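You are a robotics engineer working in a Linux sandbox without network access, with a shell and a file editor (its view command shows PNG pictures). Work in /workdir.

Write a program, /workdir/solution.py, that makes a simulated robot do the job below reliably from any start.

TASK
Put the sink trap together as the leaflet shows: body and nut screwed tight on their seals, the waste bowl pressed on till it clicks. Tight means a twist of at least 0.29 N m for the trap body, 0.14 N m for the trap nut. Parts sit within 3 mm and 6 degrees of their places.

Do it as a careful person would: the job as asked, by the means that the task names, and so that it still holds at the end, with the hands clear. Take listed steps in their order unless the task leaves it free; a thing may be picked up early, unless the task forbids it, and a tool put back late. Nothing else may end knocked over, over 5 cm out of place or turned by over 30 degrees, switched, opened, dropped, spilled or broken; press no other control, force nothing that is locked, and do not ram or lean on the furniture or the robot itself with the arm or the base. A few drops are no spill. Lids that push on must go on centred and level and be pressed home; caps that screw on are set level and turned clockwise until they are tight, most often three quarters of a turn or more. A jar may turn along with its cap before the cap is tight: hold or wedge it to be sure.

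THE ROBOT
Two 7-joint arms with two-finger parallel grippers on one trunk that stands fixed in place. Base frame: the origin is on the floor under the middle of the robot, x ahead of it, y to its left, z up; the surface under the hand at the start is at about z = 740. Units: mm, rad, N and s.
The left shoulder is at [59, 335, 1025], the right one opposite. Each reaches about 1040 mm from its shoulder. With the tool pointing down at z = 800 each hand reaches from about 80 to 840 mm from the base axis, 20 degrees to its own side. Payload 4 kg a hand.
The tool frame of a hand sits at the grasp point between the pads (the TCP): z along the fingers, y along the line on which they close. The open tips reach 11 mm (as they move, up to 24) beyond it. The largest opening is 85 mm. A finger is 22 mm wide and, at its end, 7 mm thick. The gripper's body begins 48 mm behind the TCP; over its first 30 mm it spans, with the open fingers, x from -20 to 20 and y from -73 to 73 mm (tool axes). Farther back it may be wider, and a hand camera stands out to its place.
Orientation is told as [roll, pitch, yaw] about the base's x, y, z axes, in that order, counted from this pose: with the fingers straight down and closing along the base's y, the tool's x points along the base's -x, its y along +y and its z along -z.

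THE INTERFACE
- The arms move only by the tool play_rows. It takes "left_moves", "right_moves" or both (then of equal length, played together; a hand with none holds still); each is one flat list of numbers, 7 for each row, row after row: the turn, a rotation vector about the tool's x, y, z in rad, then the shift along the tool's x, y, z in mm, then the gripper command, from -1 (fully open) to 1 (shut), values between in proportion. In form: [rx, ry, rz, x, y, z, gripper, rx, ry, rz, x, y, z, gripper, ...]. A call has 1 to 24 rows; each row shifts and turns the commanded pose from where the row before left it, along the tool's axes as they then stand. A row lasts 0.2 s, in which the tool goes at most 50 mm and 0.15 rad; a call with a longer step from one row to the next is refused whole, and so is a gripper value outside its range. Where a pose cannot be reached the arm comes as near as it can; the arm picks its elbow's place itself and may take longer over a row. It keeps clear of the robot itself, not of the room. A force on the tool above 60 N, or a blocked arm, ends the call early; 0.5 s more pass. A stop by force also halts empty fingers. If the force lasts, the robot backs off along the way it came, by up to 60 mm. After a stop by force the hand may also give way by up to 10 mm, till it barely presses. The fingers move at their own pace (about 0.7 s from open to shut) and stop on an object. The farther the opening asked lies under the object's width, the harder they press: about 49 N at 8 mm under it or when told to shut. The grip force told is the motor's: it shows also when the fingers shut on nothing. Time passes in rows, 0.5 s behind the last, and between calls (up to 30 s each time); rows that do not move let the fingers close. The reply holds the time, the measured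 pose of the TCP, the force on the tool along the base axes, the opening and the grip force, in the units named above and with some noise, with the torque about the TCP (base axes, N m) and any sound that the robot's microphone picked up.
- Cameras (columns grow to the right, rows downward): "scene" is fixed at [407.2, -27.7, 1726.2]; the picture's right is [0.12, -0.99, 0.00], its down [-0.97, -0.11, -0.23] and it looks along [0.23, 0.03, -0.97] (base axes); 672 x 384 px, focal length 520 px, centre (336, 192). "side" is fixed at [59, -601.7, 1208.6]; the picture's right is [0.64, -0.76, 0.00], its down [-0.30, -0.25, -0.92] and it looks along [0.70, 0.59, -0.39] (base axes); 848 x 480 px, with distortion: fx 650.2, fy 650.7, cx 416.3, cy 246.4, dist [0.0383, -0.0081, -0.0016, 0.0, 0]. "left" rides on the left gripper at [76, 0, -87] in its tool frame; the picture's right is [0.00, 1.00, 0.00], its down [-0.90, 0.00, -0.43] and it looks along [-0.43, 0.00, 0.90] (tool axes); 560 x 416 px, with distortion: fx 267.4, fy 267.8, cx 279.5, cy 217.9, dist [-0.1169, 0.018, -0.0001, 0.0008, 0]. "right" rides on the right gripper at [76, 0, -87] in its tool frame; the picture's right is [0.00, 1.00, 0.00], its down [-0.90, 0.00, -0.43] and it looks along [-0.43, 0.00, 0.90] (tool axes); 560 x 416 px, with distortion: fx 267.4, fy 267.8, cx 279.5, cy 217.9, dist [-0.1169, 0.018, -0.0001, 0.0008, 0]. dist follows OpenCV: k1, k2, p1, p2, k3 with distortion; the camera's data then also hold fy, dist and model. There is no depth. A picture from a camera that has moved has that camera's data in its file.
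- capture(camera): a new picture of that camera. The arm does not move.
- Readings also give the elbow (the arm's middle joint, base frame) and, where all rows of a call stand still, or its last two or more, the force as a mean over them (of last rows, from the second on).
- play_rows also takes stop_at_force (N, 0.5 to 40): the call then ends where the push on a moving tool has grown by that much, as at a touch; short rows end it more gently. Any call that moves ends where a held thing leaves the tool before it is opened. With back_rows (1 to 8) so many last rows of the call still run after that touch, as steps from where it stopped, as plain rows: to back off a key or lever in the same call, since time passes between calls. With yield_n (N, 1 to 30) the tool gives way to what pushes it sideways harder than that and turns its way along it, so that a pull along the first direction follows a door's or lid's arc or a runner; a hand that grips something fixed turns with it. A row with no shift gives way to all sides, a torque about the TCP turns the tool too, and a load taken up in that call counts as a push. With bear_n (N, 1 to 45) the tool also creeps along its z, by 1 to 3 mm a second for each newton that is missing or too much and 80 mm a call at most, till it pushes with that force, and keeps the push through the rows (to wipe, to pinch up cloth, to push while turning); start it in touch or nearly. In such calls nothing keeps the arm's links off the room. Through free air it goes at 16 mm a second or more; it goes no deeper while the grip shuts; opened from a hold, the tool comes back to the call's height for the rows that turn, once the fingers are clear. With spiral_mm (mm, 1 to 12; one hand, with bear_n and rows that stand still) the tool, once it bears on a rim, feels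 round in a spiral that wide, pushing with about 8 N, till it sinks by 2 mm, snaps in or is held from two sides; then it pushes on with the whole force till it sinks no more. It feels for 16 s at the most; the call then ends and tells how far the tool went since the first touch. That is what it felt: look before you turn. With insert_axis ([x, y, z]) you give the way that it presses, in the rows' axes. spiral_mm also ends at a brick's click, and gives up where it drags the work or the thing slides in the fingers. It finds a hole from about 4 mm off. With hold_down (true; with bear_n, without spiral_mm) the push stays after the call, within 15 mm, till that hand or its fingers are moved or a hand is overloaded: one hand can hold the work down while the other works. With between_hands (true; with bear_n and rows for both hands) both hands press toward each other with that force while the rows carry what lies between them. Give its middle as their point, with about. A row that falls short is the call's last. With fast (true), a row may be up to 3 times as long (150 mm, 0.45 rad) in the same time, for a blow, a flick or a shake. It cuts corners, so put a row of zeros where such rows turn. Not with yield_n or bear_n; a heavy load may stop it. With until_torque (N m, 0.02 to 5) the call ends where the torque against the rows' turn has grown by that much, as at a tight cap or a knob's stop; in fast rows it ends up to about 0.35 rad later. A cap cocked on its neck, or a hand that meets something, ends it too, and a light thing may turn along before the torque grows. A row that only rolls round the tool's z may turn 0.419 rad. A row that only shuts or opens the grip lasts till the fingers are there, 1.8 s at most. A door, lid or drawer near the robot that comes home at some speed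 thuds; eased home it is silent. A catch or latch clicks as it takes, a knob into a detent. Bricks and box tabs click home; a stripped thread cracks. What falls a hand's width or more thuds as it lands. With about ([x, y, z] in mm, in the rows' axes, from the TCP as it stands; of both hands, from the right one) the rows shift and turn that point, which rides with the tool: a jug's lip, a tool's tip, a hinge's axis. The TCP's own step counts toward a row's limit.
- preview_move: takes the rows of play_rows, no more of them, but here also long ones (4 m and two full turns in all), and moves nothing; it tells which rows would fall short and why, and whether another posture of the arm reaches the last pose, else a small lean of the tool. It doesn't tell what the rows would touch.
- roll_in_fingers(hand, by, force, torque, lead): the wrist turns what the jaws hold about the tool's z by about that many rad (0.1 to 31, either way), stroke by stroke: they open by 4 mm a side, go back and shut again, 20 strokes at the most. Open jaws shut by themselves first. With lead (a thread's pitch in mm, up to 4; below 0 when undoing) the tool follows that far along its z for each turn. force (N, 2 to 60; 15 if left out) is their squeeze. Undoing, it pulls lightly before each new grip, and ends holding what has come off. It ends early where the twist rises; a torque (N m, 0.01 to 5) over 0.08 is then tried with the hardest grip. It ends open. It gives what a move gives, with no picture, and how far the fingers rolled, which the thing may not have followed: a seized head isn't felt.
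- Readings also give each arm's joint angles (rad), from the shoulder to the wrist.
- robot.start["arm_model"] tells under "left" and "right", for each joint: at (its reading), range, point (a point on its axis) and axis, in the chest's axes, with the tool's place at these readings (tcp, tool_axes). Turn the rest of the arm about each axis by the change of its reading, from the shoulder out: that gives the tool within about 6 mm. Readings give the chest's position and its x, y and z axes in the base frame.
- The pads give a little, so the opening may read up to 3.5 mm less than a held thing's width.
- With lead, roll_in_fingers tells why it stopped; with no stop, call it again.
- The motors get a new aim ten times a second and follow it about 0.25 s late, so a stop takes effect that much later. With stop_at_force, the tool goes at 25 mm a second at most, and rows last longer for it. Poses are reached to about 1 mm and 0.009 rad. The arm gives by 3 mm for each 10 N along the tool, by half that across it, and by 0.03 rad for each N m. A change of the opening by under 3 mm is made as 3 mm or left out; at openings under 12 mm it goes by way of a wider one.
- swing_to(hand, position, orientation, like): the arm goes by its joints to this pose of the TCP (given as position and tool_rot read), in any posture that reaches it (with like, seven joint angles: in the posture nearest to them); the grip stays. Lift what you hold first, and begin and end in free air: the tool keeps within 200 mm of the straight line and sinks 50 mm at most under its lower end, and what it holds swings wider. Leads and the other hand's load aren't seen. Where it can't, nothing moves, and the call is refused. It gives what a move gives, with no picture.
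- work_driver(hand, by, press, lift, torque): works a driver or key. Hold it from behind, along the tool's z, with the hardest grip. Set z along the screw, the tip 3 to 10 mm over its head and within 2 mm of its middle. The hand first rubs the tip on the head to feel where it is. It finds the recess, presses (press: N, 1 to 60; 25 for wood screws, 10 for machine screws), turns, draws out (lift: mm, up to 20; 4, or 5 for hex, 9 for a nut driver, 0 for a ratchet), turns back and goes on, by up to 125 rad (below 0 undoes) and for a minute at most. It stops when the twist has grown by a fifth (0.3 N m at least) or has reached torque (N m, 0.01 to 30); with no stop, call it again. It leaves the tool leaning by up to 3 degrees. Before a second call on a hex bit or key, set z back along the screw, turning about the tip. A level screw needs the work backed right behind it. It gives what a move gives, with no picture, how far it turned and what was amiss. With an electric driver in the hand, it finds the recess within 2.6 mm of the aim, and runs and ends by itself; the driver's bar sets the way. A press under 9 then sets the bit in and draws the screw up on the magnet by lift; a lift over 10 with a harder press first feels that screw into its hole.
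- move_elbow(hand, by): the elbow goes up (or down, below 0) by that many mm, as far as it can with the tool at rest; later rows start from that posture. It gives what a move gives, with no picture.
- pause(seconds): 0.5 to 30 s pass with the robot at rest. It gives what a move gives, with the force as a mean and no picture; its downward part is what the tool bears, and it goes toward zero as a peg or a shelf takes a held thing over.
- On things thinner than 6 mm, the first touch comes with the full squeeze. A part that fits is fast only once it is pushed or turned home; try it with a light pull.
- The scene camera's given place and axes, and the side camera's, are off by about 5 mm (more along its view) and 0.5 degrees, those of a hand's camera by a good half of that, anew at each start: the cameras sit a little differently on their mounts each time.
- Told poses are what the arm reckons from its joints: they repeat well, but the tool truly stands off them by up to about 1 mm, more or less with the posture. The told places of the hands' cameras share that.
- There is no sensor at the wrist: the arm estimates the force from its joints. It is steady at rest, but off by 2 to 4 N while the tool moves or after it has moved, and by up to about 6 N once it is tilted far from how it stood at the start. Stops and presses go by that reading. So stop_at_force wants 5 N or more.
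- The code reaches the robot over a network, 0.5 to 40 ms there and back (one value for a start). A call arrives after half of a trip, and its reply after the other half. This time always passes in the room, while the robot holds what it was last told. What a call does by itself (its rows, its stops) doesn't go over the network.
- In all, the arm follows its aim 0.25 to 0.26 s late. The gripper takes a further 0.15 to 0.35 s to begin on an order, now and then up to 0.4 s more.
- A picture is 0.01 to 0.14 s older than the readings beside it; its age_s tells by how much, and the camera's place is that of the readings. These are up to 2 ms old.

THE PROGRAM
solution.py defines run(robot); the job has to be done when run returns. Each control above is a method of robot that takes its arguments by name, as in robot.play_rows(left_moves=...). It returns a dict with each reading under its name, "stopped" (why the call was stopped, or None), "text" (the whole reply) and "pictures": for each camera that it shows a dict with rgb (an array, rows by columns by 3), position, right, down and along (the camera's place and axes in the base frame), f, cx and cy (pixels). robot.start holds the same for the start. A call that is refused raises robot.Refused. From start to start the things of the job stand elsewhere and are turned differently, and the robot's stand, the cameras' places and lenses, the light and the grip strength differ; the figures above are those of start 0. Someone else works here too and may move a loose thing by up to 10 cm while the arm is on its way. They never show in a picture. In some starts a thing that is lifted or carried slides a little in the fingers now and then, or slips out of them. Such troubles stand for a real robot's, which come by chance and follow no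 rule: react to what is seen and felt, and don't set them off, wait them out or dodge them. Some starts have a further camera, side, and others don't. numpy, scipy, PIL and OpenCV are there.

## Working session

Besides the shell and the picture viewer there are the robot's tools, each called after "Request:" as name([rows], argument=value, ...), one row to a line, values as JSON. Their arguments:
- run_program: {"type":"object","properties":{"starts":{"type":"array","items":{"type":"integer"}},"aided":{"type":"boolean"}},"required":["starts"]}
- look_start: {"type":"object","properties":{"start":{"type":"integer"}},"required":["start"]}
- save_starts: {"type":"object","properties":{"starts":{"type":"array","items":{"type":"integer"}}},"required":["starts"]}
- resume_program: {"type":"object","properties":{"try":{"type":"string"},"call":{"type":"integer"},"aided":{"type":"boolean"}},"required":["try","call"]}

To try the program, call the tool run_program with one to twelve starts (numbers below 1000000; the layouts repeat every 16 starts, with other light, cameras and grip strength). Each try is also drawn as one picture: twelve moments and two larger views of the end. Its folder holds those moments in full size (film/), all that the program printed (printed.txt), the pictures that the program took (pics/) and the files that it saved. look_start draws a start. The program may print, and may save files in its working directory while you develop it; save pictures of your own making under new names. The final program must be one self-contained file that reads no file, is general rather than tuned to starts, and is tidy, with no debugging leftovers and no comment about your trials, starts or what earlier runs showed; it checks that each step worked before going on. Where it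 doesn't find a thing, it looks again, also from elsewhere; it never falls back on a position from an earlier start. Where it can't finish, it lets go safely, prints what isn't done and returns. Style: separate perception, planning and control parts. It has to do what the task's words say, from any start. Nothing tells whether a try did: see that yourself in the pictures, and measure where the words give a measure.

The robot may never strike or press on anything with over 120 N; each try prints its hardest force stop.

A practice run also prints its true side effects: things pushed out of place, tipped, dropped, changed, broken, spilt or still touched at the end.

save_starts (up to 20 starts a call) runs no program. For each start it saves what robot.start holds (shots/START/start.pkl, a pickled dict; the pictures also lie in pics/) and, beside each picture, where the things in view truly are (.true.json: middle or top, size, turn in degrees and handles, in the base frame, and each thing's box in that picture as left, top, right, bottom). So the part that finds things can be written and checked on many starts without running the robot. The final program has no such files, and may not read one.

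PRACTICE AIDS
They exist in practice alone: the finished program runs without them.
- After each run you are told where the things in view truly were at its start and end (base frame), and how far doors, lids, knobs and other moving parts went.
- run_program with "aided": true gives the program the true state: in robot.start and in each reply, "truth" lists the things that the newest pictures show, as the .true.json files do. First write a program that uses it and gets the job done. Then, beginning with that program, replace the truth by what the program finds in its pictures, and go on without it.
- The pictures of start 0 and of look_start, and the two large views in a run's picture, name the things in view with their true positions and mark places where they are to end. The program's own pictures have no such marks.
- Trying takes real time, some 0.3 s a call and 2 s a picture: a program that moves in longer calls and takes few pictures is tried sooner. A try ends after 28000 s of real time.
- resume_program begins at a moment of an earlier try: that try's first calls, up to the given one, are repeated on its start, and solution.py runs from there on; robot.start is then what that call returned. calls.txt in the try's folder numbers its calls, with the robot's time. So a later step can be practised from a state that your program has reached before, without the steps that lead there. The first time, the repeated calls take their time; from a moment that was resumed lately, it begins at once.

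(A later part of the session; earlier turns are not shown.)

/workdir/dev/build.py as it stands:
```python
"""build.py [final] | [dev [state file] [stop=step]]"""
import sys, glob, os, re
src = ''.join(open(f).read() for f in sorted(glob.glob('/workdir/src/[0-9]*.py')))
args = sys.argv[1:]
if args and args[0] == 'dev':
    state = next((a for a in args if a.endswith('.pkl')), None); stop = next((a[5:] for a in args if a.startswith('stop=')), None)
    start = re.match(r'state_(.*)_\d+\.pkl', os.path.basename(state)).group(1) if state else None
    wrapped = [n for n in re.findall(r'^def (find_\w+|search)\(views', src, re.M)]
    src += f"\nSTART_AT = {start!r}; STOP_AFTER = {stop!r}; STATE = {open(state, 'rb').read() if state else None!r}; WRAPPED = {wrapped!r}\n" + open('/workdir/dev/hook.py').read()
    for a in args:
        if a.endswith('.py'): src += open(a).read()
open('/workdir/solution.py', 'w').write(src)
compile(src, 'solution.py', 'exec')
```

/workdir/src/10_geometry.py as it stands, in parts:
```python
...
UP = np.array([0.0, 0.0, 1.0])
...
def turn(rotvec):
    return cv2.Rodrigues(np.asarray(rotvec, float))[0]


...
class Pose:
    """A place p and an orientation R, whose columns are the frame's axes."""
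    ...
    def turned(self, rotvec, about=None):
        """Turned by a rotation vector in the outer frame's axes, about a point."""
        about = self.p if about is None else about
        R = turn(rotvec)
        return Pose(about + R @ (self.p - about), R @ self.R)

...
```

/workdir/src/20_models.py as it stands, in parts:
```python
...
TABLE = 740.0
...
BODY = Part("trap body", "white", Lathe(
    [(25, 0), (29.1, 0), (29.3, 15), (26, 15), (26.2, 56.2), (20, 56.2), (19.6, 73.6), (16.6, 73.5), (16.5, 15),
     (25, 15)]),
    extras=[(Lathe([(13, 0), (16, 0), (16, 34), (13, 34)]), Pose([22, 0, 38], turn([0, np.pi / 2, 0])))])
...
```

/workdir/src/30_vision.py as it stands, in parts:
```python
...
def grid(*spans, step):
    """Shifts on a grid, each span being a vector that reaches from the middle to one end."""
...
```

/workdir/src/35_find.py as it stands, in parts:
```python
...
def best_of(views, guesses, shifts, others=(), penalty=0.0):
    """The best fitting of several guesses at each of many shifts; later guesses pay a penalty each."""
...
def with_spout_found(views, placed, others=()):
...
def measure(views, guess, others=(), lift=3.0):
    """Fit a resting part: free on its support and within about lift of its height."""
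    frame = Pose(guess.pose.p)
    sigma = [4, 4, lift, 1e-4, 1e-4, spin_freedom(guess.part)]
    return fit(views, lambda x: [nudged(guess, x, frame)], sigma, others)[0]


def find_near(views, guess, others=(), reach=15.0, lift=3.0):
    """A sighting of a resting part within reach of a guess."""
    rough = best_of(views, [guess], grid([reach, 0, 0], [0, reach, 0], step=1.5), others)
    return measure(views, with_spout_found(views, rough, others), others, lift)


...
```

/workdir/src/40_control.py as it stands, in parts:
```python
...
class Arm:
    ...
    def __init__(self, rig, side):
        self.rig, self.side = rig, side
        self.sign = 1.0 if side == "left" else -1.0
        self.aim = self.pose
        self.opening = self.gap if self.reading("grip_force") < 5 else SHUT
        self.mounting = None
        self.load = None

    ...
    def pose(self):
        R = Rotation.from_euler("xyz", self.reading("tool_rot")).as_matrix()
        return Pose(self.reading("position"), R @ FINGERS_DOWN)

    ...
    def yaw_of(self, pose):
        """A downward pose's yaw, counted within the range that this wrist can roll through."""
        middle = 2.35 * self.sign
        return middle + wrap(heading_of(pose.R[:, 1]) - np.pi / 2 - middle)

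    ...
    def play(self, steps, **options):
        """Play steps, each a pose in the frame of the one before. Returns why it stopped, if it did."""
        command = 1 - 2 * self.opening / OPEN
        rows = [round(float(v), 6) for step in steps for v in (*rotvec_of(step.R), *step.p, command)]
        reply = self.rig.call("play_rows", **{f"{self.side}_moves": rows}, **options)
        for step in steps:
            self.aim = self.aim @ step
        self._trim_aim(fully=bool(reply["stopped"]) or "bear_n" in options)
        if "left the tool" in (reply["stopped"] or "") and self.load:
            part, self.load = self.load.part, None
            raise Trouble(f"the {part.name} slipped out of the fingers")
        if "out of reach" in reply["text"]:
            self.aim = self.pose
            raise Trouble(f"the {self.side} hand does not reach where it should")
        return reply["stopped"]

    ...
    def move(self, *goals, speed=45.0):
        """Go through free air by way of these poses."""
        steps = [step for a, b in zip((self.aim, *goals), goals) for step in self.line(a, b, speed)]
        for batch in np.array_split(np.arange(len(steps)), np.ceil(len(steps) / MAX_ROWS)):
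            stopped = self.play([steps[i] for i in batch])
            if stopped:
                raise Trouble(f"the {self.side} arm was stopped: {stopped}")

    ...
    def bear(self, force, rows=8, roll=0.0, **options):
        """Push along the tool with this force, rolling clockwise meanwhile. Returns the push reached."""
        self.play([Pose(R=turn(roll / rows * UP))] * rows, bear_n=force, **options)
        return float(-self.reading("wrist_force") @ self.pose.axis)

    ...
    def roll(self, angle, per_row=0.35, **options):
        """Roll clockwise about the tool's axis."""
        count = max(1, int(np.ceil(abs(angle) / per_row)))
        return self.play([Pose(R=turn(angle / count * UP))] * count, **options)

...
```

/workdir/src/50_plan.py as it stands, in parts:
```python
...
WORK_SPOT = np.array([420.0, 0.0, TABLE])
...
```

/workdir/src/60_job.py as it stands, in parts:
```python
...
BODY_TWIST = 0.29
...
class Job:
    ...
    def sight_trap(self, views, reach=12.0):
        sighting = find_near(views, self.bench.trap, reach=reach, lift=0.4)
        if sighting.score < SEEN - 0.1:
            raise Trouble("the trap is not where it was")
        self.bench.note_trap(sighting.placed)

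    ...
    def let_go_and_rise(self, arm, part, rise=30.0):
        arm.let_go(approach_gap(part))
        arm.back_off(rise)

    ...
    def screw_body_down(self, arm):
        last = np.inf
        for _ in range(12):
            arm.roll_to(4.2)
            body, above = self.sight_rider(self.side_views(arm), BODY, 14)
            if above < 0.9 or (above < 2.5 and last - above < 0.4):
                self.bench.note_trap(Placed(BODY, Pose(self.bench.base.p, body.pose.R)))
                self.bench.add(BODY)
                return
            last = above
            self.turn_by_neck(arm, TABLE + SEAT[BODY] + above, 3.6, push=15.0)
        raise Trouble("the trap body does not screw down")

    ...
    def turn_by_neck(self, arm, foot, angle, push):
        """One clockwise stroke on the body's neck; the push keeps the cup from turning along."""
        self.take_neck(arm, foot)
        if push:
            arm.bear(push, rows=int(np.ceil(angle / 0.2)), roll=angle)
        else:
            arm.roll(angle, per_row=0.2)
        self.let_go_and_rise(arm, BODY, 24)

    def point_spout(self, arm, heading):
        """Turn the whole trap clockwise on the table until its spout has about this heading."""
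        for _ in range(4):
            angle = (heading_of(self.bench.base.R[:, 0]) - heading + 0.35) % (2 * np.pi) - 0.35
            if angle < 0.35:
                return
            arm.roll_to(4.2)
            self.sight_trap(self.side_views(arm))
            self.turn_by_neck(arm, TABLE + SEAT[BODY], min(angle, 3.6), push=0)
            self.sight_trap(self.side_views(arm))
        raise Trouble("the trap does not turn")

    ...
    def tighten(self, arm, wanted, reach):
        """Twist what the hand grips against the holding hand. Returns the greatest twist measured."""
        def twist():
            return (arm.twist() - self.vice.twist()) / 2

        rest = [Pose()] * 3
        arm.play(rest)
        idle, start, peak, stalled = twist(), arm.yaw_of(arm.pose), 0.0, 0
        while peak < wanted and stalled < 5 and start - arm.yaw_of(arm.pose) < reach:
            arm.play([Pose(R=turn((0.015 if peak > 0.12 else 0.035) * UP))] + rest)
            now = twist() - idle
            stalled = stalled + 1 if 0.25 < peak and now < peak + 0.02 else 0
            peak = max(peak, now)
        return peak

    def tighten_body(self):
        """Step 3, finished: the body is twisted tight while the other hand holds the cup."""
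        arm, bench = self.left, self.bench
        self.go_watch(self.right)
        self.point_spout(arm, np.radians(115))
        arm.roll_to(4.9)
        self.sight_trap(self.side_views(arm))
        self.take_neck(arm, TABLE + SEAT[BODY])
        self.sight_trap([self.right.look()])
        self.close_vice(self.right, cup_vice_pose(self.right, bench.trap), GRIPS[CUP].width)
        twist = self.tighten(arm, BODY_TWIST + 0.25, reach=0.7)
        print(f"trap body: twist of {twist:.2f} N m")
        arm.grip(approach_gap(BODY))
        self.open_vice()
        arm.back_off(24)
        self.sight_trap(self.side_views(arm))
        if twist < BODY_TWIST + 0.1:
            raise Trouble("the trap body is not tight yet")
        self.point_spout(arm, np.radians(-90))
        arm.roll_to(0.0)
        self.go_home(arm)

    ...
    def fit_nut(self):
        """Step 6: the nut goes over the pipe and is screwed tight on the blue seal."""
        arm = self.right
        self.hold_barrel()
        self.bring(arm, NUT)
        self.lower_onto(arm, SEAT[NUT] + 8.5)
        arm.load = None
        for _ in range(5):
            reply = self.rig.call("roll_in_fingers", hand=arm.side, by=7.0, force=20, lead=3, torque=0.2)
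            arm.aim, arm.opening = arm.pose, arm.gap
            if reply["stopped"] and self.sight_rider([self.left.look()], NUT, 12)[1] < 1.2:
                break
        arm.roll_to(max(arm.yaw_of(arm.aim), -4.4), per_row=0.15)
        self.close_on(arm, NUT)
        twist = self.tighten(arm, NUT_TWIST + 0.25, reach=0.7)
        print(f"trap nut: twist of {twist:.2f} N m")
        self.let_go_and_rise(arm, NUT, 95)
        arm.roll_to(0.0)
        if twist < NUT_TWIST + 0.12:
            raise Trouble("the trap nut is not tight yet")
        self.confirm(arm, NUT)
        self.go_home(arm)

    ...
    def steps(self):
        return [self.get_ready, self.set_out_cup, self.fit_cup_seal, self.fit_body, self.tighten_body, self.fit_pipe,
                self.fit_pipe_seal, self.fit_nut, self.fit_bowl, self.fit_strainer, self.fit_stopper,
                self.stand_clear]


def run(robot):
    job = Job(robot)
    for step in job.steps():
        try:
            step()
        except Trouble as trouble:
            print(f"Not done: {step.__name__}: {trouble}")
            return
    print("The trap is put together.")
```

```bash
cd /workdir; for d in 022 023; do echo "== $d"; cut -c1-200 runs/${d}_start5/printed.txt | head -32; done
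```

```text
== 022
start [421.0, 0.3, 862.9] 1.571 [-1.4, -0.3, 1.0] [0.12, -0.08, -0.1] | -1.583 0.28 cup -115.0 body 89.0 rel -156.0  taken
0 [421.1, 0.3, 862.9] 1.565 [-1.3, -0.2, 0.0] [0.13, -0.14, 0.06] | -1.586 0.12 cup -115.0 body 89.0 rel -156.0  
1 [421.1, 0.4, 862.9] 1.558 [-1.2, 0.5, 0.0] [-0.06, -0.07, 0.27] | -1.592 -0.12 cup -116.0 body 89.0 rel -155.0  
2 [421.5, 0.4, 862.9] 1.55 [-0.8, 0.9, 0.2] [-0.18, -0.07, 0.54] | -1.599 -0.35 cup -116.0 body 88.0 rel -156.0  
3 [421.5, -0.2, 862.9] 1.541 [0.2, 2.2, -0.2] [-0.24, 0.05, 0.57] | -1.599 -0.34 cup -116.0 body 88.0 rel -156.0  
4 [421.4, -0.2, 862.9] 1.529 [-0.1, 1.6, 0.5] [-0.21, 0.12, 0.54] | -1.599 -0.35 cup -116.0 body 88.0 rel -156.0  
5 [421.3, -0.2, 862.9] 1.519 [-0.9, 0.4, 0.1] [-0.1, 0.07, 0.54] | -1.6 -0.34 cup -116.0 body 88.0 rel -156.0  
6 [421.2, -0.1, 862.9] 1.503 [-1.8, 0.3, -0.1] [-0.05, 0.04, 0.57] | -1.6 -0.31 cup -116.0 body 88.0 rel -156.0  
7 [421.2, -0.1, 862.9] 1.494 [-1.1, 0.4, -0.6] [-0.07, 0.12, 0.59] | -1.6 -0.29 cup -116.0 body 88.0 rel -156.0  
8 [421.1, -0.1, 862.9] 1.475 [-1.1, 0.3, -0.5] [-0.07, 0.14, 0.53] | -1.599 -0.26 cup -116.0 body 88.0 rel -156.0  
9 [421.1, -0.1, 862.9] 1.464 [-0.1, 0.3, -0.5] [-0.08, 0.25, 0.42] | -1.597 -0.24 cup -116.0 body 88.0 rel -156.0  
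10 [421.1, -0.1, 862.9] 1.452 [-0.6, 0.2, -0.1] [-0.03, 0.14, 0.36] | -1.597 -0.23 cup -116.0 body 88.0 rel -156.0  
11 [421.1, 0.0, 862.9] 1.44 [0.0, 0.5, 0.2] [-0.11, 0.2, 0.36] | -1.597 -0.22 cup -116.0 body 88.0 rel -156.0  
12 [421.0, 0.1, 862.9] 1.424 [-0.5, 1.4, 0.4] [-0.12, 0.14, 0.27] | -1.594 -0.1 cup -116.0 body 88.0 rel -156.0  
13 [421.0, 0.1, 862.9] 1.414 [-0.9, 0.7, 0.5] [-0.06, 0.06, 0.29] | -1.594 -0.1 cup -116.0 body 88.0 rel -156.0  
14 [420.9, 0.2, 862.9] 1.402 [-0.7, 0.9, 0.0] [-0.14, 0.11, 0.27] | -1.594 -0.09 cup -116.0 body 88.0 rel -156.0  
15 [421.1, 0.3, 862.9] 1.393 [-0.7, 0.2, -1.4] [-0.01, 0.02, 0.35] | -1.595 -0.16 cup -116.0 body 88.0 rel -156.0  
16 [421.1, 0.2, 862.8] 1.382 [-0.4, -0.1, -1.3] [0.03, 0.07, 0.43] | -1.597 -0.25 cup -116.0 body 88.0 rel -156.0  
17 [421.2, 0.3, 862.8] 1.372 [0.0, 0.0, -0.3] [0.02, 0.11, 0.47] | -1.597 -0.28 cup -116.0 body 88.0 rel -156.0  
18 [421.2, 0.3, 862.8] 1.363 [0.0, -0.2, -0.2] [0.04, 0.14, 0.56] | -1.599 -0.33 cup -116.0 body 88.0 rel -156.0  
19 [421.3, 0.3, 862.8] 1.349 [-0.4, -0.2, 0.4] [-0.04, 0.05, 0.63] | -1.6 -0.35 cup -116.0 body 88.0 rel -156.0  
20 [421.3, 0.4, 862.8] 1.338 [-0.6, -0.4, -0.3] [0.03, 0.02, 0.68] | -1.6 -0.39 cup -116.0 body 88.0 rel -156.0  
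21 [421.4, 0.2, 862.8] 1.328 [-1.2, 0.0, 0.2] [-0.05, -0.13, 0.73] | -1.602 -0.46 cup -116.0 body 88.0 rel -156.0  
22 [421.3, 0.3, 862.9] 1.314 [-0.7, 0.2, 0.1] [-0.15, -0.04, 0.69] | -1.604 -0.5 cup -116.0 body 88.0 rel -156.0  
23 [421.4, 0.3, 862.8] 1.309 [-0.7, 0.0, 0.3] [-0.09, -0.07, 0.75] | -1.604 -0.55 cup -116.0 body 87.0 rel -157.0  
24 [421.4, 0.3, 862.8] 1.297 [-0.5, -0.3, 0.5] [-0.1, -0.01, 0.76] | -1.606 -0.57 cup -116.0 body 87.0 rel -157.0  
25 [421.5, 0.3, 862.8] 1.286 [-0.8, -0.2, 0.6] [-0.05, -0.09, 0.82] | -1.608 -0.62 cup -117.0 body 87.0 rel -156.0  
26 [421.6, 0.3, 862.7] 1.272 [-0.3, 0.5, -0.5] [-0.09, 0.04, 0.83] | -1.609 -0.66 cup -117.0 body 87.0 rel -156.0  
27 [421.6, 0.0, 862.7] 1.26 [1.2, 1.1, -0.8] [-0.13, 0.16, 0.88] | -1.609 -0.69 cup -117.0 body 87.0 rel -156.0  
28 [420.9, 0.5, 862.7] 1.251 [0.0, 1.7, 0.8] [-0.2, 0.03, 0.85] | -1.606 -0.72 cup -117.0 body 87.0 rel -156.0  
29 [421.3, 0.6, 862.7] 1.234 [-0.4, 0.4, 1.1] [-0.1, -0.08, 0.85] | -1.606 -0.71 cup -117.0 body 87.0 rel -156.0  
== 023
grip right t 237.8 p [420.9, -4.4, 766.2] [-0.005, 1.1, -1.581] F [2.6, 0.6, 1.3] T [0.04, 0.0, 0.46] gap 85.1 0.0  
grip left t 253.6 p [420.0, -0.3, 863.1] [0.002, -0.002, -1.583] F [-1.8, 0.8, -0.1] T [-0.15, -0.14, 0.0] gap 55.7 0.0  
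w [420.   -0.3]
   truth trap cup [420.0, 0.0, 767.0] yaw 65.0 tilt 0 [740.0, 794.0] {}
   truth trap body [420.0, -14.0, 818.0] yaw -91.0 tilt 0 [781.0, 855.0] {}
   truth dip pipe [700.0, 161.0, 794.0] yaw -86.0 tilt 0 [744.0, 844.0] {}
[-0.4 -0.2 41.6]
grip left t 268.2 p [699.6, 160.8, 835.8] [0.0, -0.002, -0.001] F [-0.3, 0.1, 0.2] T [0.05, 0.01, 0.04] gap 32.0 36.9  
   truth dip pipe [421.0, -1.0, 910.0] yaw -86.0 tilt 0 [860.0, 961.0] {}
   truth trap cup [420.0, 0.0, 767.0] yaw 65.0 tilt 0 [740.0, 794.0] {}
 left t 278.4 p [420.1, -0.4, 952.1] [0.002, 0.003, -0.002] F [-1.8, 1.7, 0.3] T [-0.2, -0.27, 0.0] gap 32.0 36.8  
 t 280.2 [419.8, -0.6, 941.6] [0.002, 0.002, -0.002] F [-1.1, 1.5, -0.2] T [-0.25, -0.2, 0.13] 32.0  
   truth dip pipe [420.0, -1.0, 900.0] yaw -86.0 tilt 0 [850.0, 950.0] {}
 t 281.7 [420.0, -0.8, 934.3] [0.002, 0.002, -0.002] F [-0.3, 1.9, 0.3] T [-0.28, -0.02, 0.12] 32.0  
   truth dip pipe [420.0, -1.0, 893.0] yaw -86.0 tilt 0 [842.0, 943.0] {}
 t 283.2 [420.0, -0.5, 926.5] [0.002, 0.002, -0.002] F [-1.3, 0.2, 0.4] T [-0.05, -0.18, 0.05] 32.0  
   truth dip pipe [421.0, -1.0, 885.0] yaw -86.0 tilt 0 [835.0, 935.0] {}
 t 284.7 [420.1, -0.4, 918.1] [0.002, 0.003, -0.002] F [-0.5, 0.3, -0.2] T [-0.05, 0.05, -0.03] 32.0  
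   truth dip pipe [421.0, 0.0, 876.0] yaw -86.0 tilt 0 [826.0, 926.0] {}
 t 286.0 [420.5, -0.5, 910.1] [0.002, 0.002, -0.002] F [-0.7, 0.2, 1.1] T [-0.08, -0.03, 0.04] 32.0  
   truth dip pipe [421.0, 0.0, 869.0] yaw -86.0 tilt 0 [818.0, 919.0] {}
 t 287.3 [420.3, -0.3, 902.7] [0.002, 0.002, -0.002] F [-1.1, 0.3, 2.4] T [-0.08, 0.03, 0.04] 32.0  
   truth dip pipe [421.0, 0.0, 861.0] yaw -86.0 tilt 0 [811.0, 911.0] {}
 t 288.5 [420.4, -0.4, 902.7] [0.002, 0.002, -0.002] F [-0.8, 0.1, 1.2] T [-0.09, 0.0, 0.0] 32.0 stopped in row 3 (left hand): the force on the tool changed by as much as was asked; the commanded pose
   truth dip pipe [421.0, -1.0, 861.0] yaw -86.0 tilt 0 [811.0, 911.0] {}
 t 291.0 [420.2, -0.6, 902.7] [0.002, -0.002, 0.0] F [-2.7, 2.1, 14.7] T [0.11, 0.02, -0.05] 32.0  
   truth dip pipe [421.0, -1.0, 861.0] yaw -85.0 tilt 0 [811.0, 911.0] {}
   truth trap cup [421.0, 0.0, 767.0] yaw 65.0 tilt 0 [740.0, 794.0] {}
```

```bash
cd /workdir; python3 - <<'EOF'
import re
def sub(f, a, b, n=1):
    s = open(f).read(); assert s.count(a) >= 1, (f, a); open(f, 'w').write(s.replace(a, b) if n == 0 else s.replace(a, b, n))
sub('src/35_find.py', '''def find_near(views, guess, others=(), reach=15.0, lift=3.0):
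    """A sighting of a resting part within reach of a guess."""
    rough = best_of(views, [guess], grid([reach, 0, 0], [0, reach, 0], step=1.5), others)
    return measure(views, with_spout_found(views, rough, others), others, lift)
''', '''def find_near(views, guess, others=(), reach=15.0, lift=3.0, turned=True):
    """A sighting of a resting part within reach of a guess; unless turned, it points about as guessed."""
    rough = best_of(views, [guess], grid([reach, 0, 0], [0, reach, 0], step=1.5), others)
    return measure(views, with_spout_found(views, rough, others) if turned else rough, others, lift)
''')
f = 'src/60_job.py'
sub(f, "find_near(views, self.bench.trap, reach=reach, lift=0.4)", "find_near(views, self.bench.trap, reach=reach, lift=0.4, turned=False)")
sub(f, "if above < 0.9 or (above < 2.5 and last - above < 0.4):", "if above < 2.0 and last - above < 0.7:")
sub(f, '''        if push:
            arm.bear(push, rows=int(np.ceil(angle / 0.2)), roll=angle)
        else:
            arm.roll(angle, per_row=0.2)
        self.let_go_and_rise(arm, BODY, 24)

    def point_spout(self, arm, heading):''', '''        if push:
            arm.bear(push, rows=int(np.ceil(angle / 0.2)), roll=angle)
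        else:
            arm.move(Pose([*WORK_SPOT[:2], arm.aim.p[2]], turn(-angle * UP) @ arm.aim.R), speed=5.0)
        self.bench.base = Pose([*arm.pose.p[:2], TABLE], turn(-angle * UP) @ self.bench.base.R)
        self.let_go_and_rise(arm, BODY, 24)

    def point_spout(self, arm, heading, push=0.0):''')
sub(f, "min(angle, 3.6), push=0)", "min(angle, 3.6), push)")
sub(f, "self.point_spout(arm, np.radians(115))", "self.point_spout(arm, np.radians(115), push=15.0)")
sub(f, '''        twist = self.tighten(arm, BODY_TWIST + 0.25, reach=0.7)
''', '''        twist = self.tighten(arm, BODY_TWIST + 0.25, reach=0.7)
        bench.base = bench.base.turned((arm.yaw_of(arm.pose) - 4.9) * UP)
''')
sub(f, '''    for step in job.steps():
        try:
            step()
        except Trouble as trouble:
            print(f"Not done: {step.__name__}: {trouble}")
            return
''', '''    for step in job.steps():
        for attempt in range(2 if step.__name__ == "tighten_body" else 1):
            try:
                step()
                break
            except Trouble as trouble:
                print(f"Not done: {step.__name__}: {trouble}")
        else:
            return
''')
EOF
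python3 dev/build.py dev runs/031_start5/state_tighten_body_174.pkl
```

```text
(no output)
```

Request:
resume_program(try="runs/031_start5", call=174, aided=true)

```text
start 5: the program ran to its end; ended at 255 s after 3 calls; force stops 0; side effects: none; picture: runs/032_start5/film.png
truly, at the start (base frame, mm): trap cup middle [596.0, -35.0, 767.0], turned -6.0 degrees; cup seal middle [600.0, 167.0, 754.0], turned -86.0 degrees; dip pipe middle [700.0, 161.0, 794.0], turned -86.0 degrees; pipe seal middle [592.0, 263.0, 755.0], turned -86.0 degrees; waste strainer middle [687.0, -201.0, 752.0], turned -90.0 degrees; waste stopper middle [590.0, -295.0, 760.0], turned -90.0 degrees; trap body middle [685.0, 255.0, 781.0], turned -86.0 degrees; trap nut middle [591.0, -199.0, 755.0], turned -90.0 degrees; waste bowl middle [686.0, -293.0, 765.0], turned -90.0 degrees; parts tray middle [639.0, -247.0, 746.0], turned -90.0 degrees; parts tray middle [644.0, 219.0, 746.0], turned -86.0 degrees
truly, at the end (base frame, mm): trap cup middle [436.0, -7.0, 767.0], turned -51.0 degrees; cup seal middle [436.0, -8.0, 779.0], turned -132.0 degrees; dip pipe middle [700.0, 161.0, 794.0], turned -86.0 degrees; pipe seal middle [592.0, 263.0, 755.0], turned -86.0 degrees; waste strainer middle [687.0, -201.0, 752.0], turned -90.0 degrees; waste stopper middle [590.0, -295.0, 760.0], turned -90.0 degrees; trap body middle [442.0, -19.0, 819.0], turned -62.0 degrees; trap nut middle [591.0, -199.0, 755.0], turned -90.0 degrees; waste bowl middle [686.0, -293.0, 765.0], turned -90.0 degrees; parts tray middle [639.0, -247.0, 746.0], turned -90.0 degrees; parts tray middle [644.0, 219.0, 746.0], turned -86.0 degrees
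[174  253.6] ===== tighten_body
[175  253.6] TROUBLE play_rows was refused: -1.002353 is not a number from -1 to 1
Not done: tighten_body: play_rows was refused: -1.002353 is not a number from -1 to 1
[176  254.6] ===== tighten_body
[177  254.6] TROUBLE play_rows was refused: -1.002353 is not a number from -1 to 1
Not done: tighten_body: play_rows was refused: -1.002353 is not a number from -1 to 1
real 1 cpu 0 pics 0
  T trap cup [436.0, -7.0, 767.0] [740.0, 794.0] tilt 0;  T cup seal [436.0, -8.0, 779.0] [776.0, 781.0] tilt 0;  T trap body [442.0, -19.0, 819.0] [782.0, 856.0] tilt 0;  T dip pipe [700.0, 161.0, 794.0] [744.0, 844.0] tilt 0;  T pipe seal [592.0, 263.0, 755.0] [752.0, 758.0] tilt 0;  T trap nut [591.0, -199.0, 755.0] [744.0, 766.0] tilt 0;  T waste bowl [686.0, -293.0, 765.0] [744.0, 786.0] tilt 0;  T waste strainer [687.0, -201.0, 752.0] [744.0, 761.0] tilt 0;  T waste stopper [590.0, -295.0, 760.0] [744.0, 776.0] tilt 0;
```

```bash
cd /workdir; sed -i 's/self.opening = self.gap if self.reading("grip_force") < 5 else SHUT/self.opening = min(self.gap, OPEN) if self.reading("grip_force") < 5 else SHUT/' src/40_control.py; python3 dev/build.py dev runs/031_start5/state_tighten_body_174.pkl
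```

```text
(no output)
```

Request:
resume_program(try="runs/031_start5", call=174, aided=true)

```text
start 5: the program ran to its end; ended at 362 s after 86 calls; force stops 0; side effects: none; picture: runs/033_start5/film.png
truly, at the start (base frame, mm): trap cup middle [596.0, -35.0, 767.0], turned -6.0 degrees; cup seal middle [600.0, 167.0, 754.0], turned -86.0 degrees; dip pipe middle [700.0, 161.0, 794.0], turned -86.0 degrees; pipe seal middle [592.0, 263.0, 755.0], turned -86.0 degrees; waste strainer middle [687.0, -201.0, 752.0], turned -90.0 degrees; waste stopper middle [590.0, -295.0, 760.0], turned -90.0 degrees; trap body middle [685.0, 255.0, 781.0], turned -86.0 degrees; trap nut middle [591.0, -199.0, 755.0], turned -90.0 degrees; waste bowl middle [686.0, -293.0, 765.0], turned -90.0 degrees; parts tray middle [639.0, -247.0, 746.0], turned -90.0 degrees; parts tray middle [644.0, 219.0, 746.0], turned -86.0 degrees
truly, at the end (base frame, mm): trap cup middle [422.0, -1.0, 767.0], turned -12.0 degrees; cup seal middle [422.0, -1.0, 779.0], turned -93.0 degrees; dip pipe middle [422.0, 0.0, 861.0], turned -83.0 degrees; pipe seal middle [592.0, 263.0, 755.0], turned -86.0 degrees; waste strainer middle [687.0, -201.0, 752.0], turned -90.0 degrees; waste stopper middle [590.0, -295.0, 760.0], turned -90.0 degrees; trap body middle [422.0, -14.0, 818.0], turned -90.0 degrees; trap nut middle [591.0, -199.0, 755.0], turned -90.0 degrees; waste bowl middle [686.0, -293.0, 765.0], turned -90.0 degrees; parts tray middle [639.0, -247.0, 746.0], turned -90.0 degrees; parts tray middle [644.0, 219.0, 746.0], turned -86.0 degrees
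[174  253.6] ===== tighten_body
[177  254.5]   find_near 176l,177r 0.2s: trap 0.69 [435.6  -6.9 740.1] tilt0.0 sp-62 err[-0.4  0.1  0.1] tt0
[186  267.9]   find_near 185l,186r 0.2s: trap 0.69 [436.4  -8.7 739.8] tilt0.0 sp114 err[-0.6  0.3 -0.2] tt0
[189  272.4]   find_near 188l,189r 0.2s: trap 0.72 [436.5  -8.9 739.8] tilt0.0 sp115 err[-0.5  0.1 -0.2] tt0
[194  277.4]   find_near 194r 0.1s: trap 0.74 [437.  -10.1 739.9] tilt0.0 sp115 err[-0.  -2.1 -0.1] tt0
trap body: twist of 0.57 N m
[208  295.4]   find_near 207l,208r 0.3s: trap 0.71 [437.2  -8.3 739.9] tilt0.0 sp114 err[ 0.2 -0.3 -0.1] tt0
[211  296.7]   find_near 210l,211r 0.2s: trap 0.71 [437.3  -8.2 739.8] tilt0.0 sp114 err[ 0.3 -0.2 -0.2] tt0
[221  313.6]   find_near 220l,221r 0.3s: trap 0.70 [421.8  -0.6 739.9] tilt0.0 sp-90 err[-0.2  0.4 -0.1] tt0
[225  322.2] ===== fit_pipe
[229  327.7]   find_near 229l 0.1s: pipe 0.76 [701.4 160.8 743.6] tilt0.0 err[ 1.4 -0.2 -0.5] tt0
[232  329.7]   find_near 232l 0.1s: pipe 0.73 [701.3 160.9 743.6] tilt0.0 err[ 1.3 -0.1 -0.5] tt0
[238  336.9]   d_in_hand 238l 0.1s: pipe 0.71 [702.4 160.2 760.2] tilt0.2 err[ 1.6  0.3 -1.9] tt0
[241  342.1]   _and_load 240l,241r 0.4s: trap 0.67 [422.   -0.  739.8] tilt0.0 sp-90 err[ 0.   1.  -0.2] tt0 || pipe 0.68 [420.7  -1.  873.9] tilt0.0 err[ 0.7  0.  -0.2] tt0
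[250  347.9]   _and_load 249l,250r 0.4s: trap 0.64 [422.3  -0.3 739.8] tilt0.0 sp-90 err[ 0.3  0.7 -0.2] tt0 || pipe 0.72 [422.5   0.4 858.9] tilt0.2 err[ 0.4  0.4 -0.2] tt0
[260  361.9] TROUBLE play_rows was refused: row 4 steps farther than a row can; nothing moved
Not done: fit_pipe: play_rows was refused: row 4 steps farther than a row can; nothing moved
real 182 cpu 4 pics 20
  T trap cup [422.0, -1.0, 767.0] [740.0, 794.0] tilt 0;  T cup seal [422.0, -1.0, 779.0] [776.0, 781.0] tilt 0;  T trap body [422.0, -14.0, 818.0] [781.0, 855.0] tilt 0;  T dip pipe [422.0, 0.0, 861.0] [811.0, 911.0] tilt 0;  T pipe seal [592.0, 263.0, 755.0] [752.0, 758.0] tilt 0;  T trap nut [591.0, -199.0, 755.0] [744.0, 766.0] tilt 0;  T waste bowl [686.0, -293.0, 765.0] [744.0, 786.0] tilt 0;  T waste strainer [687.0, -201.0, 752.0] [744.0, 761.0] tilt 0;  T waste stopper [590.0, -295.0, 760.0] [744.0, 776.0] tilt 0;
```

```bash
cd /workdir; sed -n '/^\[19[4-9]/,$p' runs/033_start5/moves.txt | cut -c1-200 | sed 's/ j\[.*//' 
```

```text
[195  278.9] play r n4  [436.8, -77.3, 798.7] [0.012, 1.105, -1.553] F[0.3, 1.1, 3.2] T0.08 g85.1  
[196  282.4] play r n15 {'stop_at_force': 9.0} [437.0, -14.0, 767.2] [0.007, 1.101, -1.564] F[1.4, -0.9, 3.4] T0.22 g85.1  
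[197  283.1] play r n1  [436.7, -14.3, 767.1] [0.007, 1.101, -1.565] F[1.4, -1.1, 3.3] T0.23 g85.1  
[198  284.9] play r n1  [436.6, -14.4, 767.1] [0.01, 1.101, -1.56] F[1.6, -0.3, 5.5] T0.15 g57.3  
[199  286.0] play l n3  [436.6, -8.6, 861.8] [-0.002, 0.0, -1.382] F[-0.3, 0.1, 0.3] T0.08 g38.4  
[200  287.3] play l n4  [437.0, -8.5, 861.7] [0.0, 0.0, -1.401] F[0.4, -0.9, 0.7] T0.6 g38.4  
[201  288.6] play l n4  [437.0, -8.3, 861.8] [0.0, -0.002, -1.412] F[0.8, -1.8, 0.7] T0.65 g38.4  
[202  289.7] play l n1  [437.0, -8.3, 861.7] [0.0, -0.001, -1.43] F[-1.8, 0.2, 1.1] T0.0 g58.2  
[203  291.1] play r n1  [436.9, -14.4, 767.1] [0.0, 1.101, -1.571] F[2.6, 0.5, 2.4] T0.41 g85.1  
[204  292.8] play r n6  [436.7, -76.8, 798.6] [0.0, 1.101, -1.571] F[2.0, 2.3, 0.6] T0.3 g85.1  
[205  294.1] play r n4  [436.4, -125.5, 830.0] [-0.004, 1.421, -1.578] F[3.2, 3.2, 2.3] T0.39 g85.1  
[206  295.4] play l n4  [436.2, -8.5, 886.6] [0.0, -0.001, -1.43] F[-1.3, 0.3, -0.6] T0.13 g58.2  
[209  296.7] play l n2  [436.1, -8.9, 885.5] [0.002, -0.002, -2.089] F[-0.7, 0.4, -0.8] T0.04 g58.2  
[212  297.9] play l n2  [437.3, -8.3, 884.8] [0.003, 0.0, -2.084] F[-0.9, 0.5, 0.0] T0.05 g58.2  
[213  299.4] play l n5 {'stop_at_force': 7.0} [437.9, -7.8, 861.2] [0.003, 0.0, -2.082] F[-0.8, 1.4, 1.3] T0.01 g58.2  
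[214  300.3] play l n1  [437.7, -8.3, 862.3] [-0.004, 0.005, -2.091] F[-0.8, 1.1, 0.4] T-0.07 g58.2  
[215  301.9] play l n1  [437.7, -8.2, 861.9] [-0.005, 0.005, -2.092] F[-1.4, 0.2, 0.3] T-0.06 g38.4  
[216  306.6] play l n21  [428.5, -4.4, 862.0] [-0.005, 0.004, 2.34] F[0.1, -0.2, -0.7] T-0.11 g38.4  
[217  311.1] play l n20  [420.6, -0.8, 862.1] [-0.004, 0.003, 0.634] F[-0.8, 1.1, 0.3] T0.07 g38.4  
[218  312.3] play l n1  [420.6, -0.8, 862.2] [-0.004, 0.004, 0.625] F[-0.5, 0.9, 0.8] T0.06 g58.2  
[219  313.6] play l n4  [420.0, -0.6, 886.3] [-0.005, 0.004, 0.625] F[-0.1, 0.3, -0.8] T0.05 g58.2  
[222  314.9] play l n2  [419.8, -0.7, 886.2] [-0.002, 0.0, -0.002] F[-1.5, 0.3, -1.0] T0.06 g58.2  
[223  318.9] play l n17  [448.9, 250.2, 999.7] [0.002, -0.002, 0.003] F[-1.4, 0.4, -1.6] T0.04 g58.2  
[224  321.2] swin l n0  [480.1, 249.9, 1000.0] [-0.003, 0.002, 0.002] F[-2.5, 0.6, 0.0] T0.05 g58.2  
[225  322.2] paus r n0 {'seconds': 0.5} [436.5, -125.1, 829.9] [-0.002, 1.42, -1.574] F[3.2, 2.9, 1.8] T0.35 g85.1  
[226  323.2] play r n2  [421.3, -114.6, 830.1] [0.002, 1.421, -1.571] F[3.4, 0.6, 2.3] T0.53 g85.1  
[227  324.3] play l n1  [480.1, 249.9, 1000.0] [-0.003, 0.002, 0.002] F[-2.5, 0.5, 0.0] T0.04 g50.6  
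[228  327.7] play l n14  [699.4, 162.0, 889.9] [0.002, -0.002, 0.002] F[-0.7, 0.5, -0.5] T-0.02 g50.6  
[230  328.6] play l n1  [701.4, 161.4, 890.1] [0.0, -0.002, 0.002] F[-0.6, 0.9, 0.0] T-0.04 g50.6  
[231  329.7] play l n3 {'stop_at_force': 10.0} [701.1, 160.8, 878.4] [0.002, -0.002, 0.002] F[-1.2, 0.7, -0.4] T-0.03 g50.6  
[233  330.5] play l n1  [701.1, 161.0, 879.4] [0.002, -0.002, -0.005] F[-1.5, 1.4, 0.4] T-0.08 g50.6  
[234  332.8] play l n9 {'stop_at_force': 7.0} [701.0, 161.2, 835.8] [0.002, -0.002, -0.004] F[-1.0, -0.2, 0.5] T0.16 g50.6  
[235  333.5] play l n1  [701.0, 160.8, 835.9] [0.002, -0.002, -0.005] F[-1.1, -0.1, 0.4] T0.17 g50.6  
[236  335.4] play l n1  [701.1, 160.8, 836.0] [0.002, -0.002, -0.005] F[-1.0, -0.1, 0.6] T0.16 g32.0  
[237  336.9] play l n5  [701.3, 159.9, 853.6] [0.002, -0.002, -0.005] F[-1.1, 0.6, -0.9] T-0.03 g32.0  
[239  342.1] play l n23  [420.9, -1.5, 965.5] [0.002, -0.003, 0.004] F[0.1, 1.0, -0.2] T-0.12 g32.0  
[242  343.6] play l n3  [422.4, 0.2, 950.7] [0.002, -0.002, 0.004] F[-0.9, 1.4, 1.4] T0.04 g31.7  
[243  344.3] play l n1  [422.0, -1.1, 951.7] [0.002, -0.002, 0.004] F[-0.4, 1.2, 0.0] T0.04 g31.7  
[244  345.1] play l n1  [422.4, -0.0, 950.7] [0.002, -0.002, -0.005] F[-1.2, 1.4, -0.8] T-0.02 g31.7  
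[245  345.8] play l n1  [422.4, -0.1, 950.6] [0.002, -0.002, -0.005] F[-1.1, 1.4, -0.8] T-0.03 g31.7  
[246  346.5] play l n1  [422.2, -1.1, 950.6] [0.002, -0.002, 0.003] F[-1.5, 0.9, -0.1] T0.03 g31.7  
[247  347.2] play l n1  [421.9, -1.1, 951.3] [0.002, -0.002, 0.003] F[-1.2, 0.7, -1.0] T-0.04 g31.7  
[248  347.9] play l n1  [422.4, 0.1, 950.5] [0.002, -0.002, 0.003] F[-0.8, 0.8, -0.4] T-0.06 g31.7  
[251  349.1] play l n1  [423.5, -0.5, 950.1] [0.001, -0.001, -0.006] F[-0.5, 0.4, -0.2] T-0.01 g31.7  
[252  349.8] play l n1  [421.7, -0.9, 950.9] [0.001, -0.001, -0.006] F[-0.2, 1.0, -0.4] T0.03 g31.7  
[253  350.5] play l n1  [423.1, -0.2, 950.0] [0.002, -0.002, 0.004] F[-1.0, -0.1, 0.1] T-0.04 g31.7  
[254  351.2] play l n1  [422.1, -0.4, 951.5] [0.002, -0.002, 0.004] F[-1.4, -0.7, -0.9] T-0.08 g31.7  
[255  351.9] play l n1  [422.0, -1.3, 950.2] [0.002, -0.002, 0.004] F[-0.5, 0.3, -0.4] T-0.04 g31.7  
[256  352.6] play l n1  [422.4, -0.4, 951.2] [0.003, 0.007, -0.005] F[-1.1, -0.2, -0.2] T0.01 g31.7  
[257  358.1] play l n24 {'stop_at_force': 7.0} [423.0, 0.0, 902.9] [0.005, 0.007, -0.005] F[-0.5, 0.9, 1.9] T0.1 g31.7 stopped in row 24 (left hand): the force on the tool changed by as much as was as
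[258  360.2] play l n8 {'bear_n': 8.0} [423.0, -0.3, 902.9] [0.005, 0.005, -0.005] F[-1.5, 2.0, 7.2] T0.1 g31.7  
[259  361.9] play l n1  [423.0, -0.3, 902.9] [0.004, 0.007, -0.005] F[-0.2, 0.8, 1.0] T0.1 g50.6  
```

```bash
cd /workdir; cat > dev/ed.py <<'EOF'
def sub(f, a, b, n=1):
    f = '/workdir/src/' + [x for x in __import__('os').listdir('/workdir/src') if x.startswith(str(f))][0] if isinstance(f, int) else f
    s = open(f).read(); assert s.count(a) >= 1, (f, a); assert n == 0 or s.count(a) == n, (s.count(a), a); open(f, 'w').write(s.replace(a, b))
EOF
python3 - <<'EOF'
exec(open('/workdir/dev/ed.py').read())
sub(40, '''        for step in steps:
            self.aim = self.aim @ step
''', '''        for row in np.reshape(rows, (-1, 7)):
            self.aim = self.aim @ Pose(row[3:6], turn(row[:3]))
''')
sub(60, "(0.015 if peak > 0.12 else 0.035)", "(0.01 if peak > 0.12 else 0.022)")
sub(60, "stalled < 5", "stalled < 8")
sub(60, "BODY_TWIST + 0.25", "BODY_TWIST + 0.23")
sub(60, "NUT_TWIST + 0.25", "NUT_TWIST + 0.2")
EOF
python3 dev/build.py dev runs/033_start5/state_fit_pipe_225.pkl; sed -n '172,180p;224,227p' runs/033_start5/calls.txt; head -3 runs/033_start5/calls.txt
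```

```text
172 251.8 s capture
173 251.8 s capture
174 253.6 s pause
175 254.5 s play_rows
176 254.5 s capture
177 254.5 s capture
178 255.7 s play_rows
179 257.2 s play_rows
180 257.9 s play_rows
224 321.2 s swing_to
225 322.2 s pause
226 323.2 s play_rows
227 324.3 s play_rows
1 1.0 s pause
2 1.8 s play_rows
3 3.3 s swing_to
```

Request:
resume_program(try="runs/033_start5", call=225, aided=true)

```text
start 5: the program ran to its end; ended at 576 s after 112 calls; force stops 0; side effects: trap body is still touched; picture: runs/034_start5/film.png
truly, at the start (base frame, mm): trap cup middle [596.0, -35.0, 767.0], turned -6.0 degrees; cup seal middle [600.0, 167.0, 754.0], turned -86.0 degrees; dip pipe middle [700.0, 161.0, 794.0], turned -86.0 degrees; pipe seal middle [592.0, 263.0, 755.0], turned -86.0 degrees; waste strainer middle [687.0, -201.0, 752.0], turned -90.0 degrees; waste stopper middle [590.0, -295.0, 760.0], turned -90.0 degrees; trap body middle [685.0, 255.0, 781.0], turned -86.0 degrees; trap nut middle [591.0, -199.0, 755.0], turned -90.0 degrees; waste bowl middle [686.0, -293.0, 765.0], turned -90.0 degrees; parts tray middle [639.0, -247.0, 746.0], turned -90.0 degrees; parts tray middle [644.0, 219.0, 746.0], turned -86.0 degrees
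truly, at the end (base frame, mm): trap cup middle [423.0, 0.0, 767.0], turned -14.0 degrees; cup seal middle [424.0, 0.0, 779.0], turned -94.0 degrees; dip pipe middle [423.0, 1.0, 861.0], turned -87.0 degrees; pipe seal middle [424.0, 0.0, 858.0], turned -93.0 degrees; waste strainer middle [687.0, -201.0, 752.0], turned -90.0 degrees; waste stopper middle [590.0, -295.0, 760.0], turned -90.0 degrees; trap body middle [423.0, -13.0, 818.0], turned -92.0 degrees; trap nut middle [423.0, 0.0, 854.0], turned -114.0 degrees; waste bowl middle [686.0, -293.0, 765.0], turned -90.0 degrees; parts tray middle [644.0, 219.0, 746.0], turned -86.0 degrees; parts tray middle [639.0, -247.0, 746.0], turned -90.0 degrees
ad 275l,276r 0.5s: trap 0.67 [422.4  -0.5 739.9] tilt0.0 sp-90 err[ 0.4  0.5 -0.1] tt0 || seal 0.64 [422.5  -0.3 918.6] tilt0.7 err[ 0.6  0.7 -0.6] tt0
[281  390.7]   and_rider 280l,281r 0.6s: trap 0.68 [422.   -0.8 739.9] tilt0.0 sp-90 err[-0.   0.2 -0.1] tt0 || seal 0.71 [421.4  -1.  909.6] tilt0.4 err[-0.6 -0.  -0.6] tt1
[290  404.0]   and_rider 289l,290r 0.7s: trap 0.61 [422.5   0.3 740. ] tilt0.0 sp-90 err[0.5 1.3 0. ] tt0 || seal 0.65 [423.1   0.3 888.7] tilt1.7 err[ 1.   1.2 -0.5] tt0
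[299  419.5]   and_rider 298l,299r 0.6s: trap 0.69 [422.9  -1.1 740. ] tilt0.0 sp-90 err[ 0.9 -0.1  0. ] tt0 || seal 0.75 [423.4  -1.1 854.5] tilt1.5 err[ 0.4 -0.  -0.7] tt0
[300  421.1] ===== fit_nut
[307  436.7]   find_near 307l 0.3s: trap 0.63 [422.4  -0.3 740.1] tilt0.0 sp-90 err[0.4 0.7 0.1] tt0
[315  448.5]   find_near 315r 0.1s: nut 0.79 [ 591.9 -199.9  743.1] tilt0.0 err[ 0.9 -0.9 -1. ] tt0
[318  453.4]   find_near 318r 0.1s: nut 0.75 [ 591.6 -200.1  743.7] tilt0.0 err[ 0.6 -1.1 -0.4] tt0
[324  460.2]   d_in_hand 324r 0.1s: nut 0.70 [ 591.4 -201.6  761.7] tilt0.4 err[ 1.4 -0.5 -0.4] tt0
[327  465.2]   _and_load 326r,327l 0.5s: trap 0.58 [424.3  -2.  740.1] tilt0.0 sp-90 err[ 1.3 -1.   0.1] tt0 || nut 0.66 [421.9  -0.5 927. ] tilt0.3 err[ 0.9 -0.5 -0.1] tt0
[332  468.3]   _and_load 331r,332l 0.5s: trap 0.57 [424.1  -2.4 740. ] tilt0.0 sp-90 err[ 1.1 -1.4  0. ] tt0 || nut 0.64 [423.9  -2.7 915. ] tilt0.2 err[ 0.9 -0.7 -0.1] tt0
   ! [336  575.9] roll r n0 {'by': 7.0, 'force': 20, 'lead': 3, 'torque': 0.2} [422.7, -0.8, 873.1] [-0.014, 0.002, -2.648] F[0.1, 1.6, 0.1] T0.0 g73.6 the twist at the wrist rose to the torque asked for fingers rolled: 5.149 | strokes: 4
[337  575.9]   and_rider 337l 0.2s: trap 0.42 [424.1  -6.8 740.4] tilt0.0 sp-90 err[ 1.1 -6.8  0.4] tt0 || nut 0.15 [424.3  -6.7 844. ] tilt0.0 err[ 1.3 -6.7  0.9] tt0
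[337  575.9] TROUBLE the trap nut is not on the trap
Not done: fit_nut: the trap nut is not on the trap
real 597 cpu 8 pics 31
  T trap cup [423.0, 0.0, 767.0] [740.0, 794.0] tilt 0;  T cup seal [424.0, 0.0, 779.0] [776.0, 781.0] tilt 0;  T trap body [423.0, -13.0, 818.0] [781.0, 855.0] tilt 0;  T dip pipe [423.0, 1.0, 861.0] [811.0, 911.0] tilt 0;  T pipe seal [424.0, 0.0, 858.0] [855.0, 861.0] tilt 0;  T trap nut [423.0, 0.0, 854.0] [843.0, 865.0] tilt 0;  T waste bowl [686.0, -293.0, 765.0] [744.0, 786.0] tilt 0;  T waste strainer [687.0, -201.0, 752.0] [744.0, 761.0] tilt 0;  T waste stopper [590.0, -295.0, 760.0] [744.0, 776.0] tilt 0;
```

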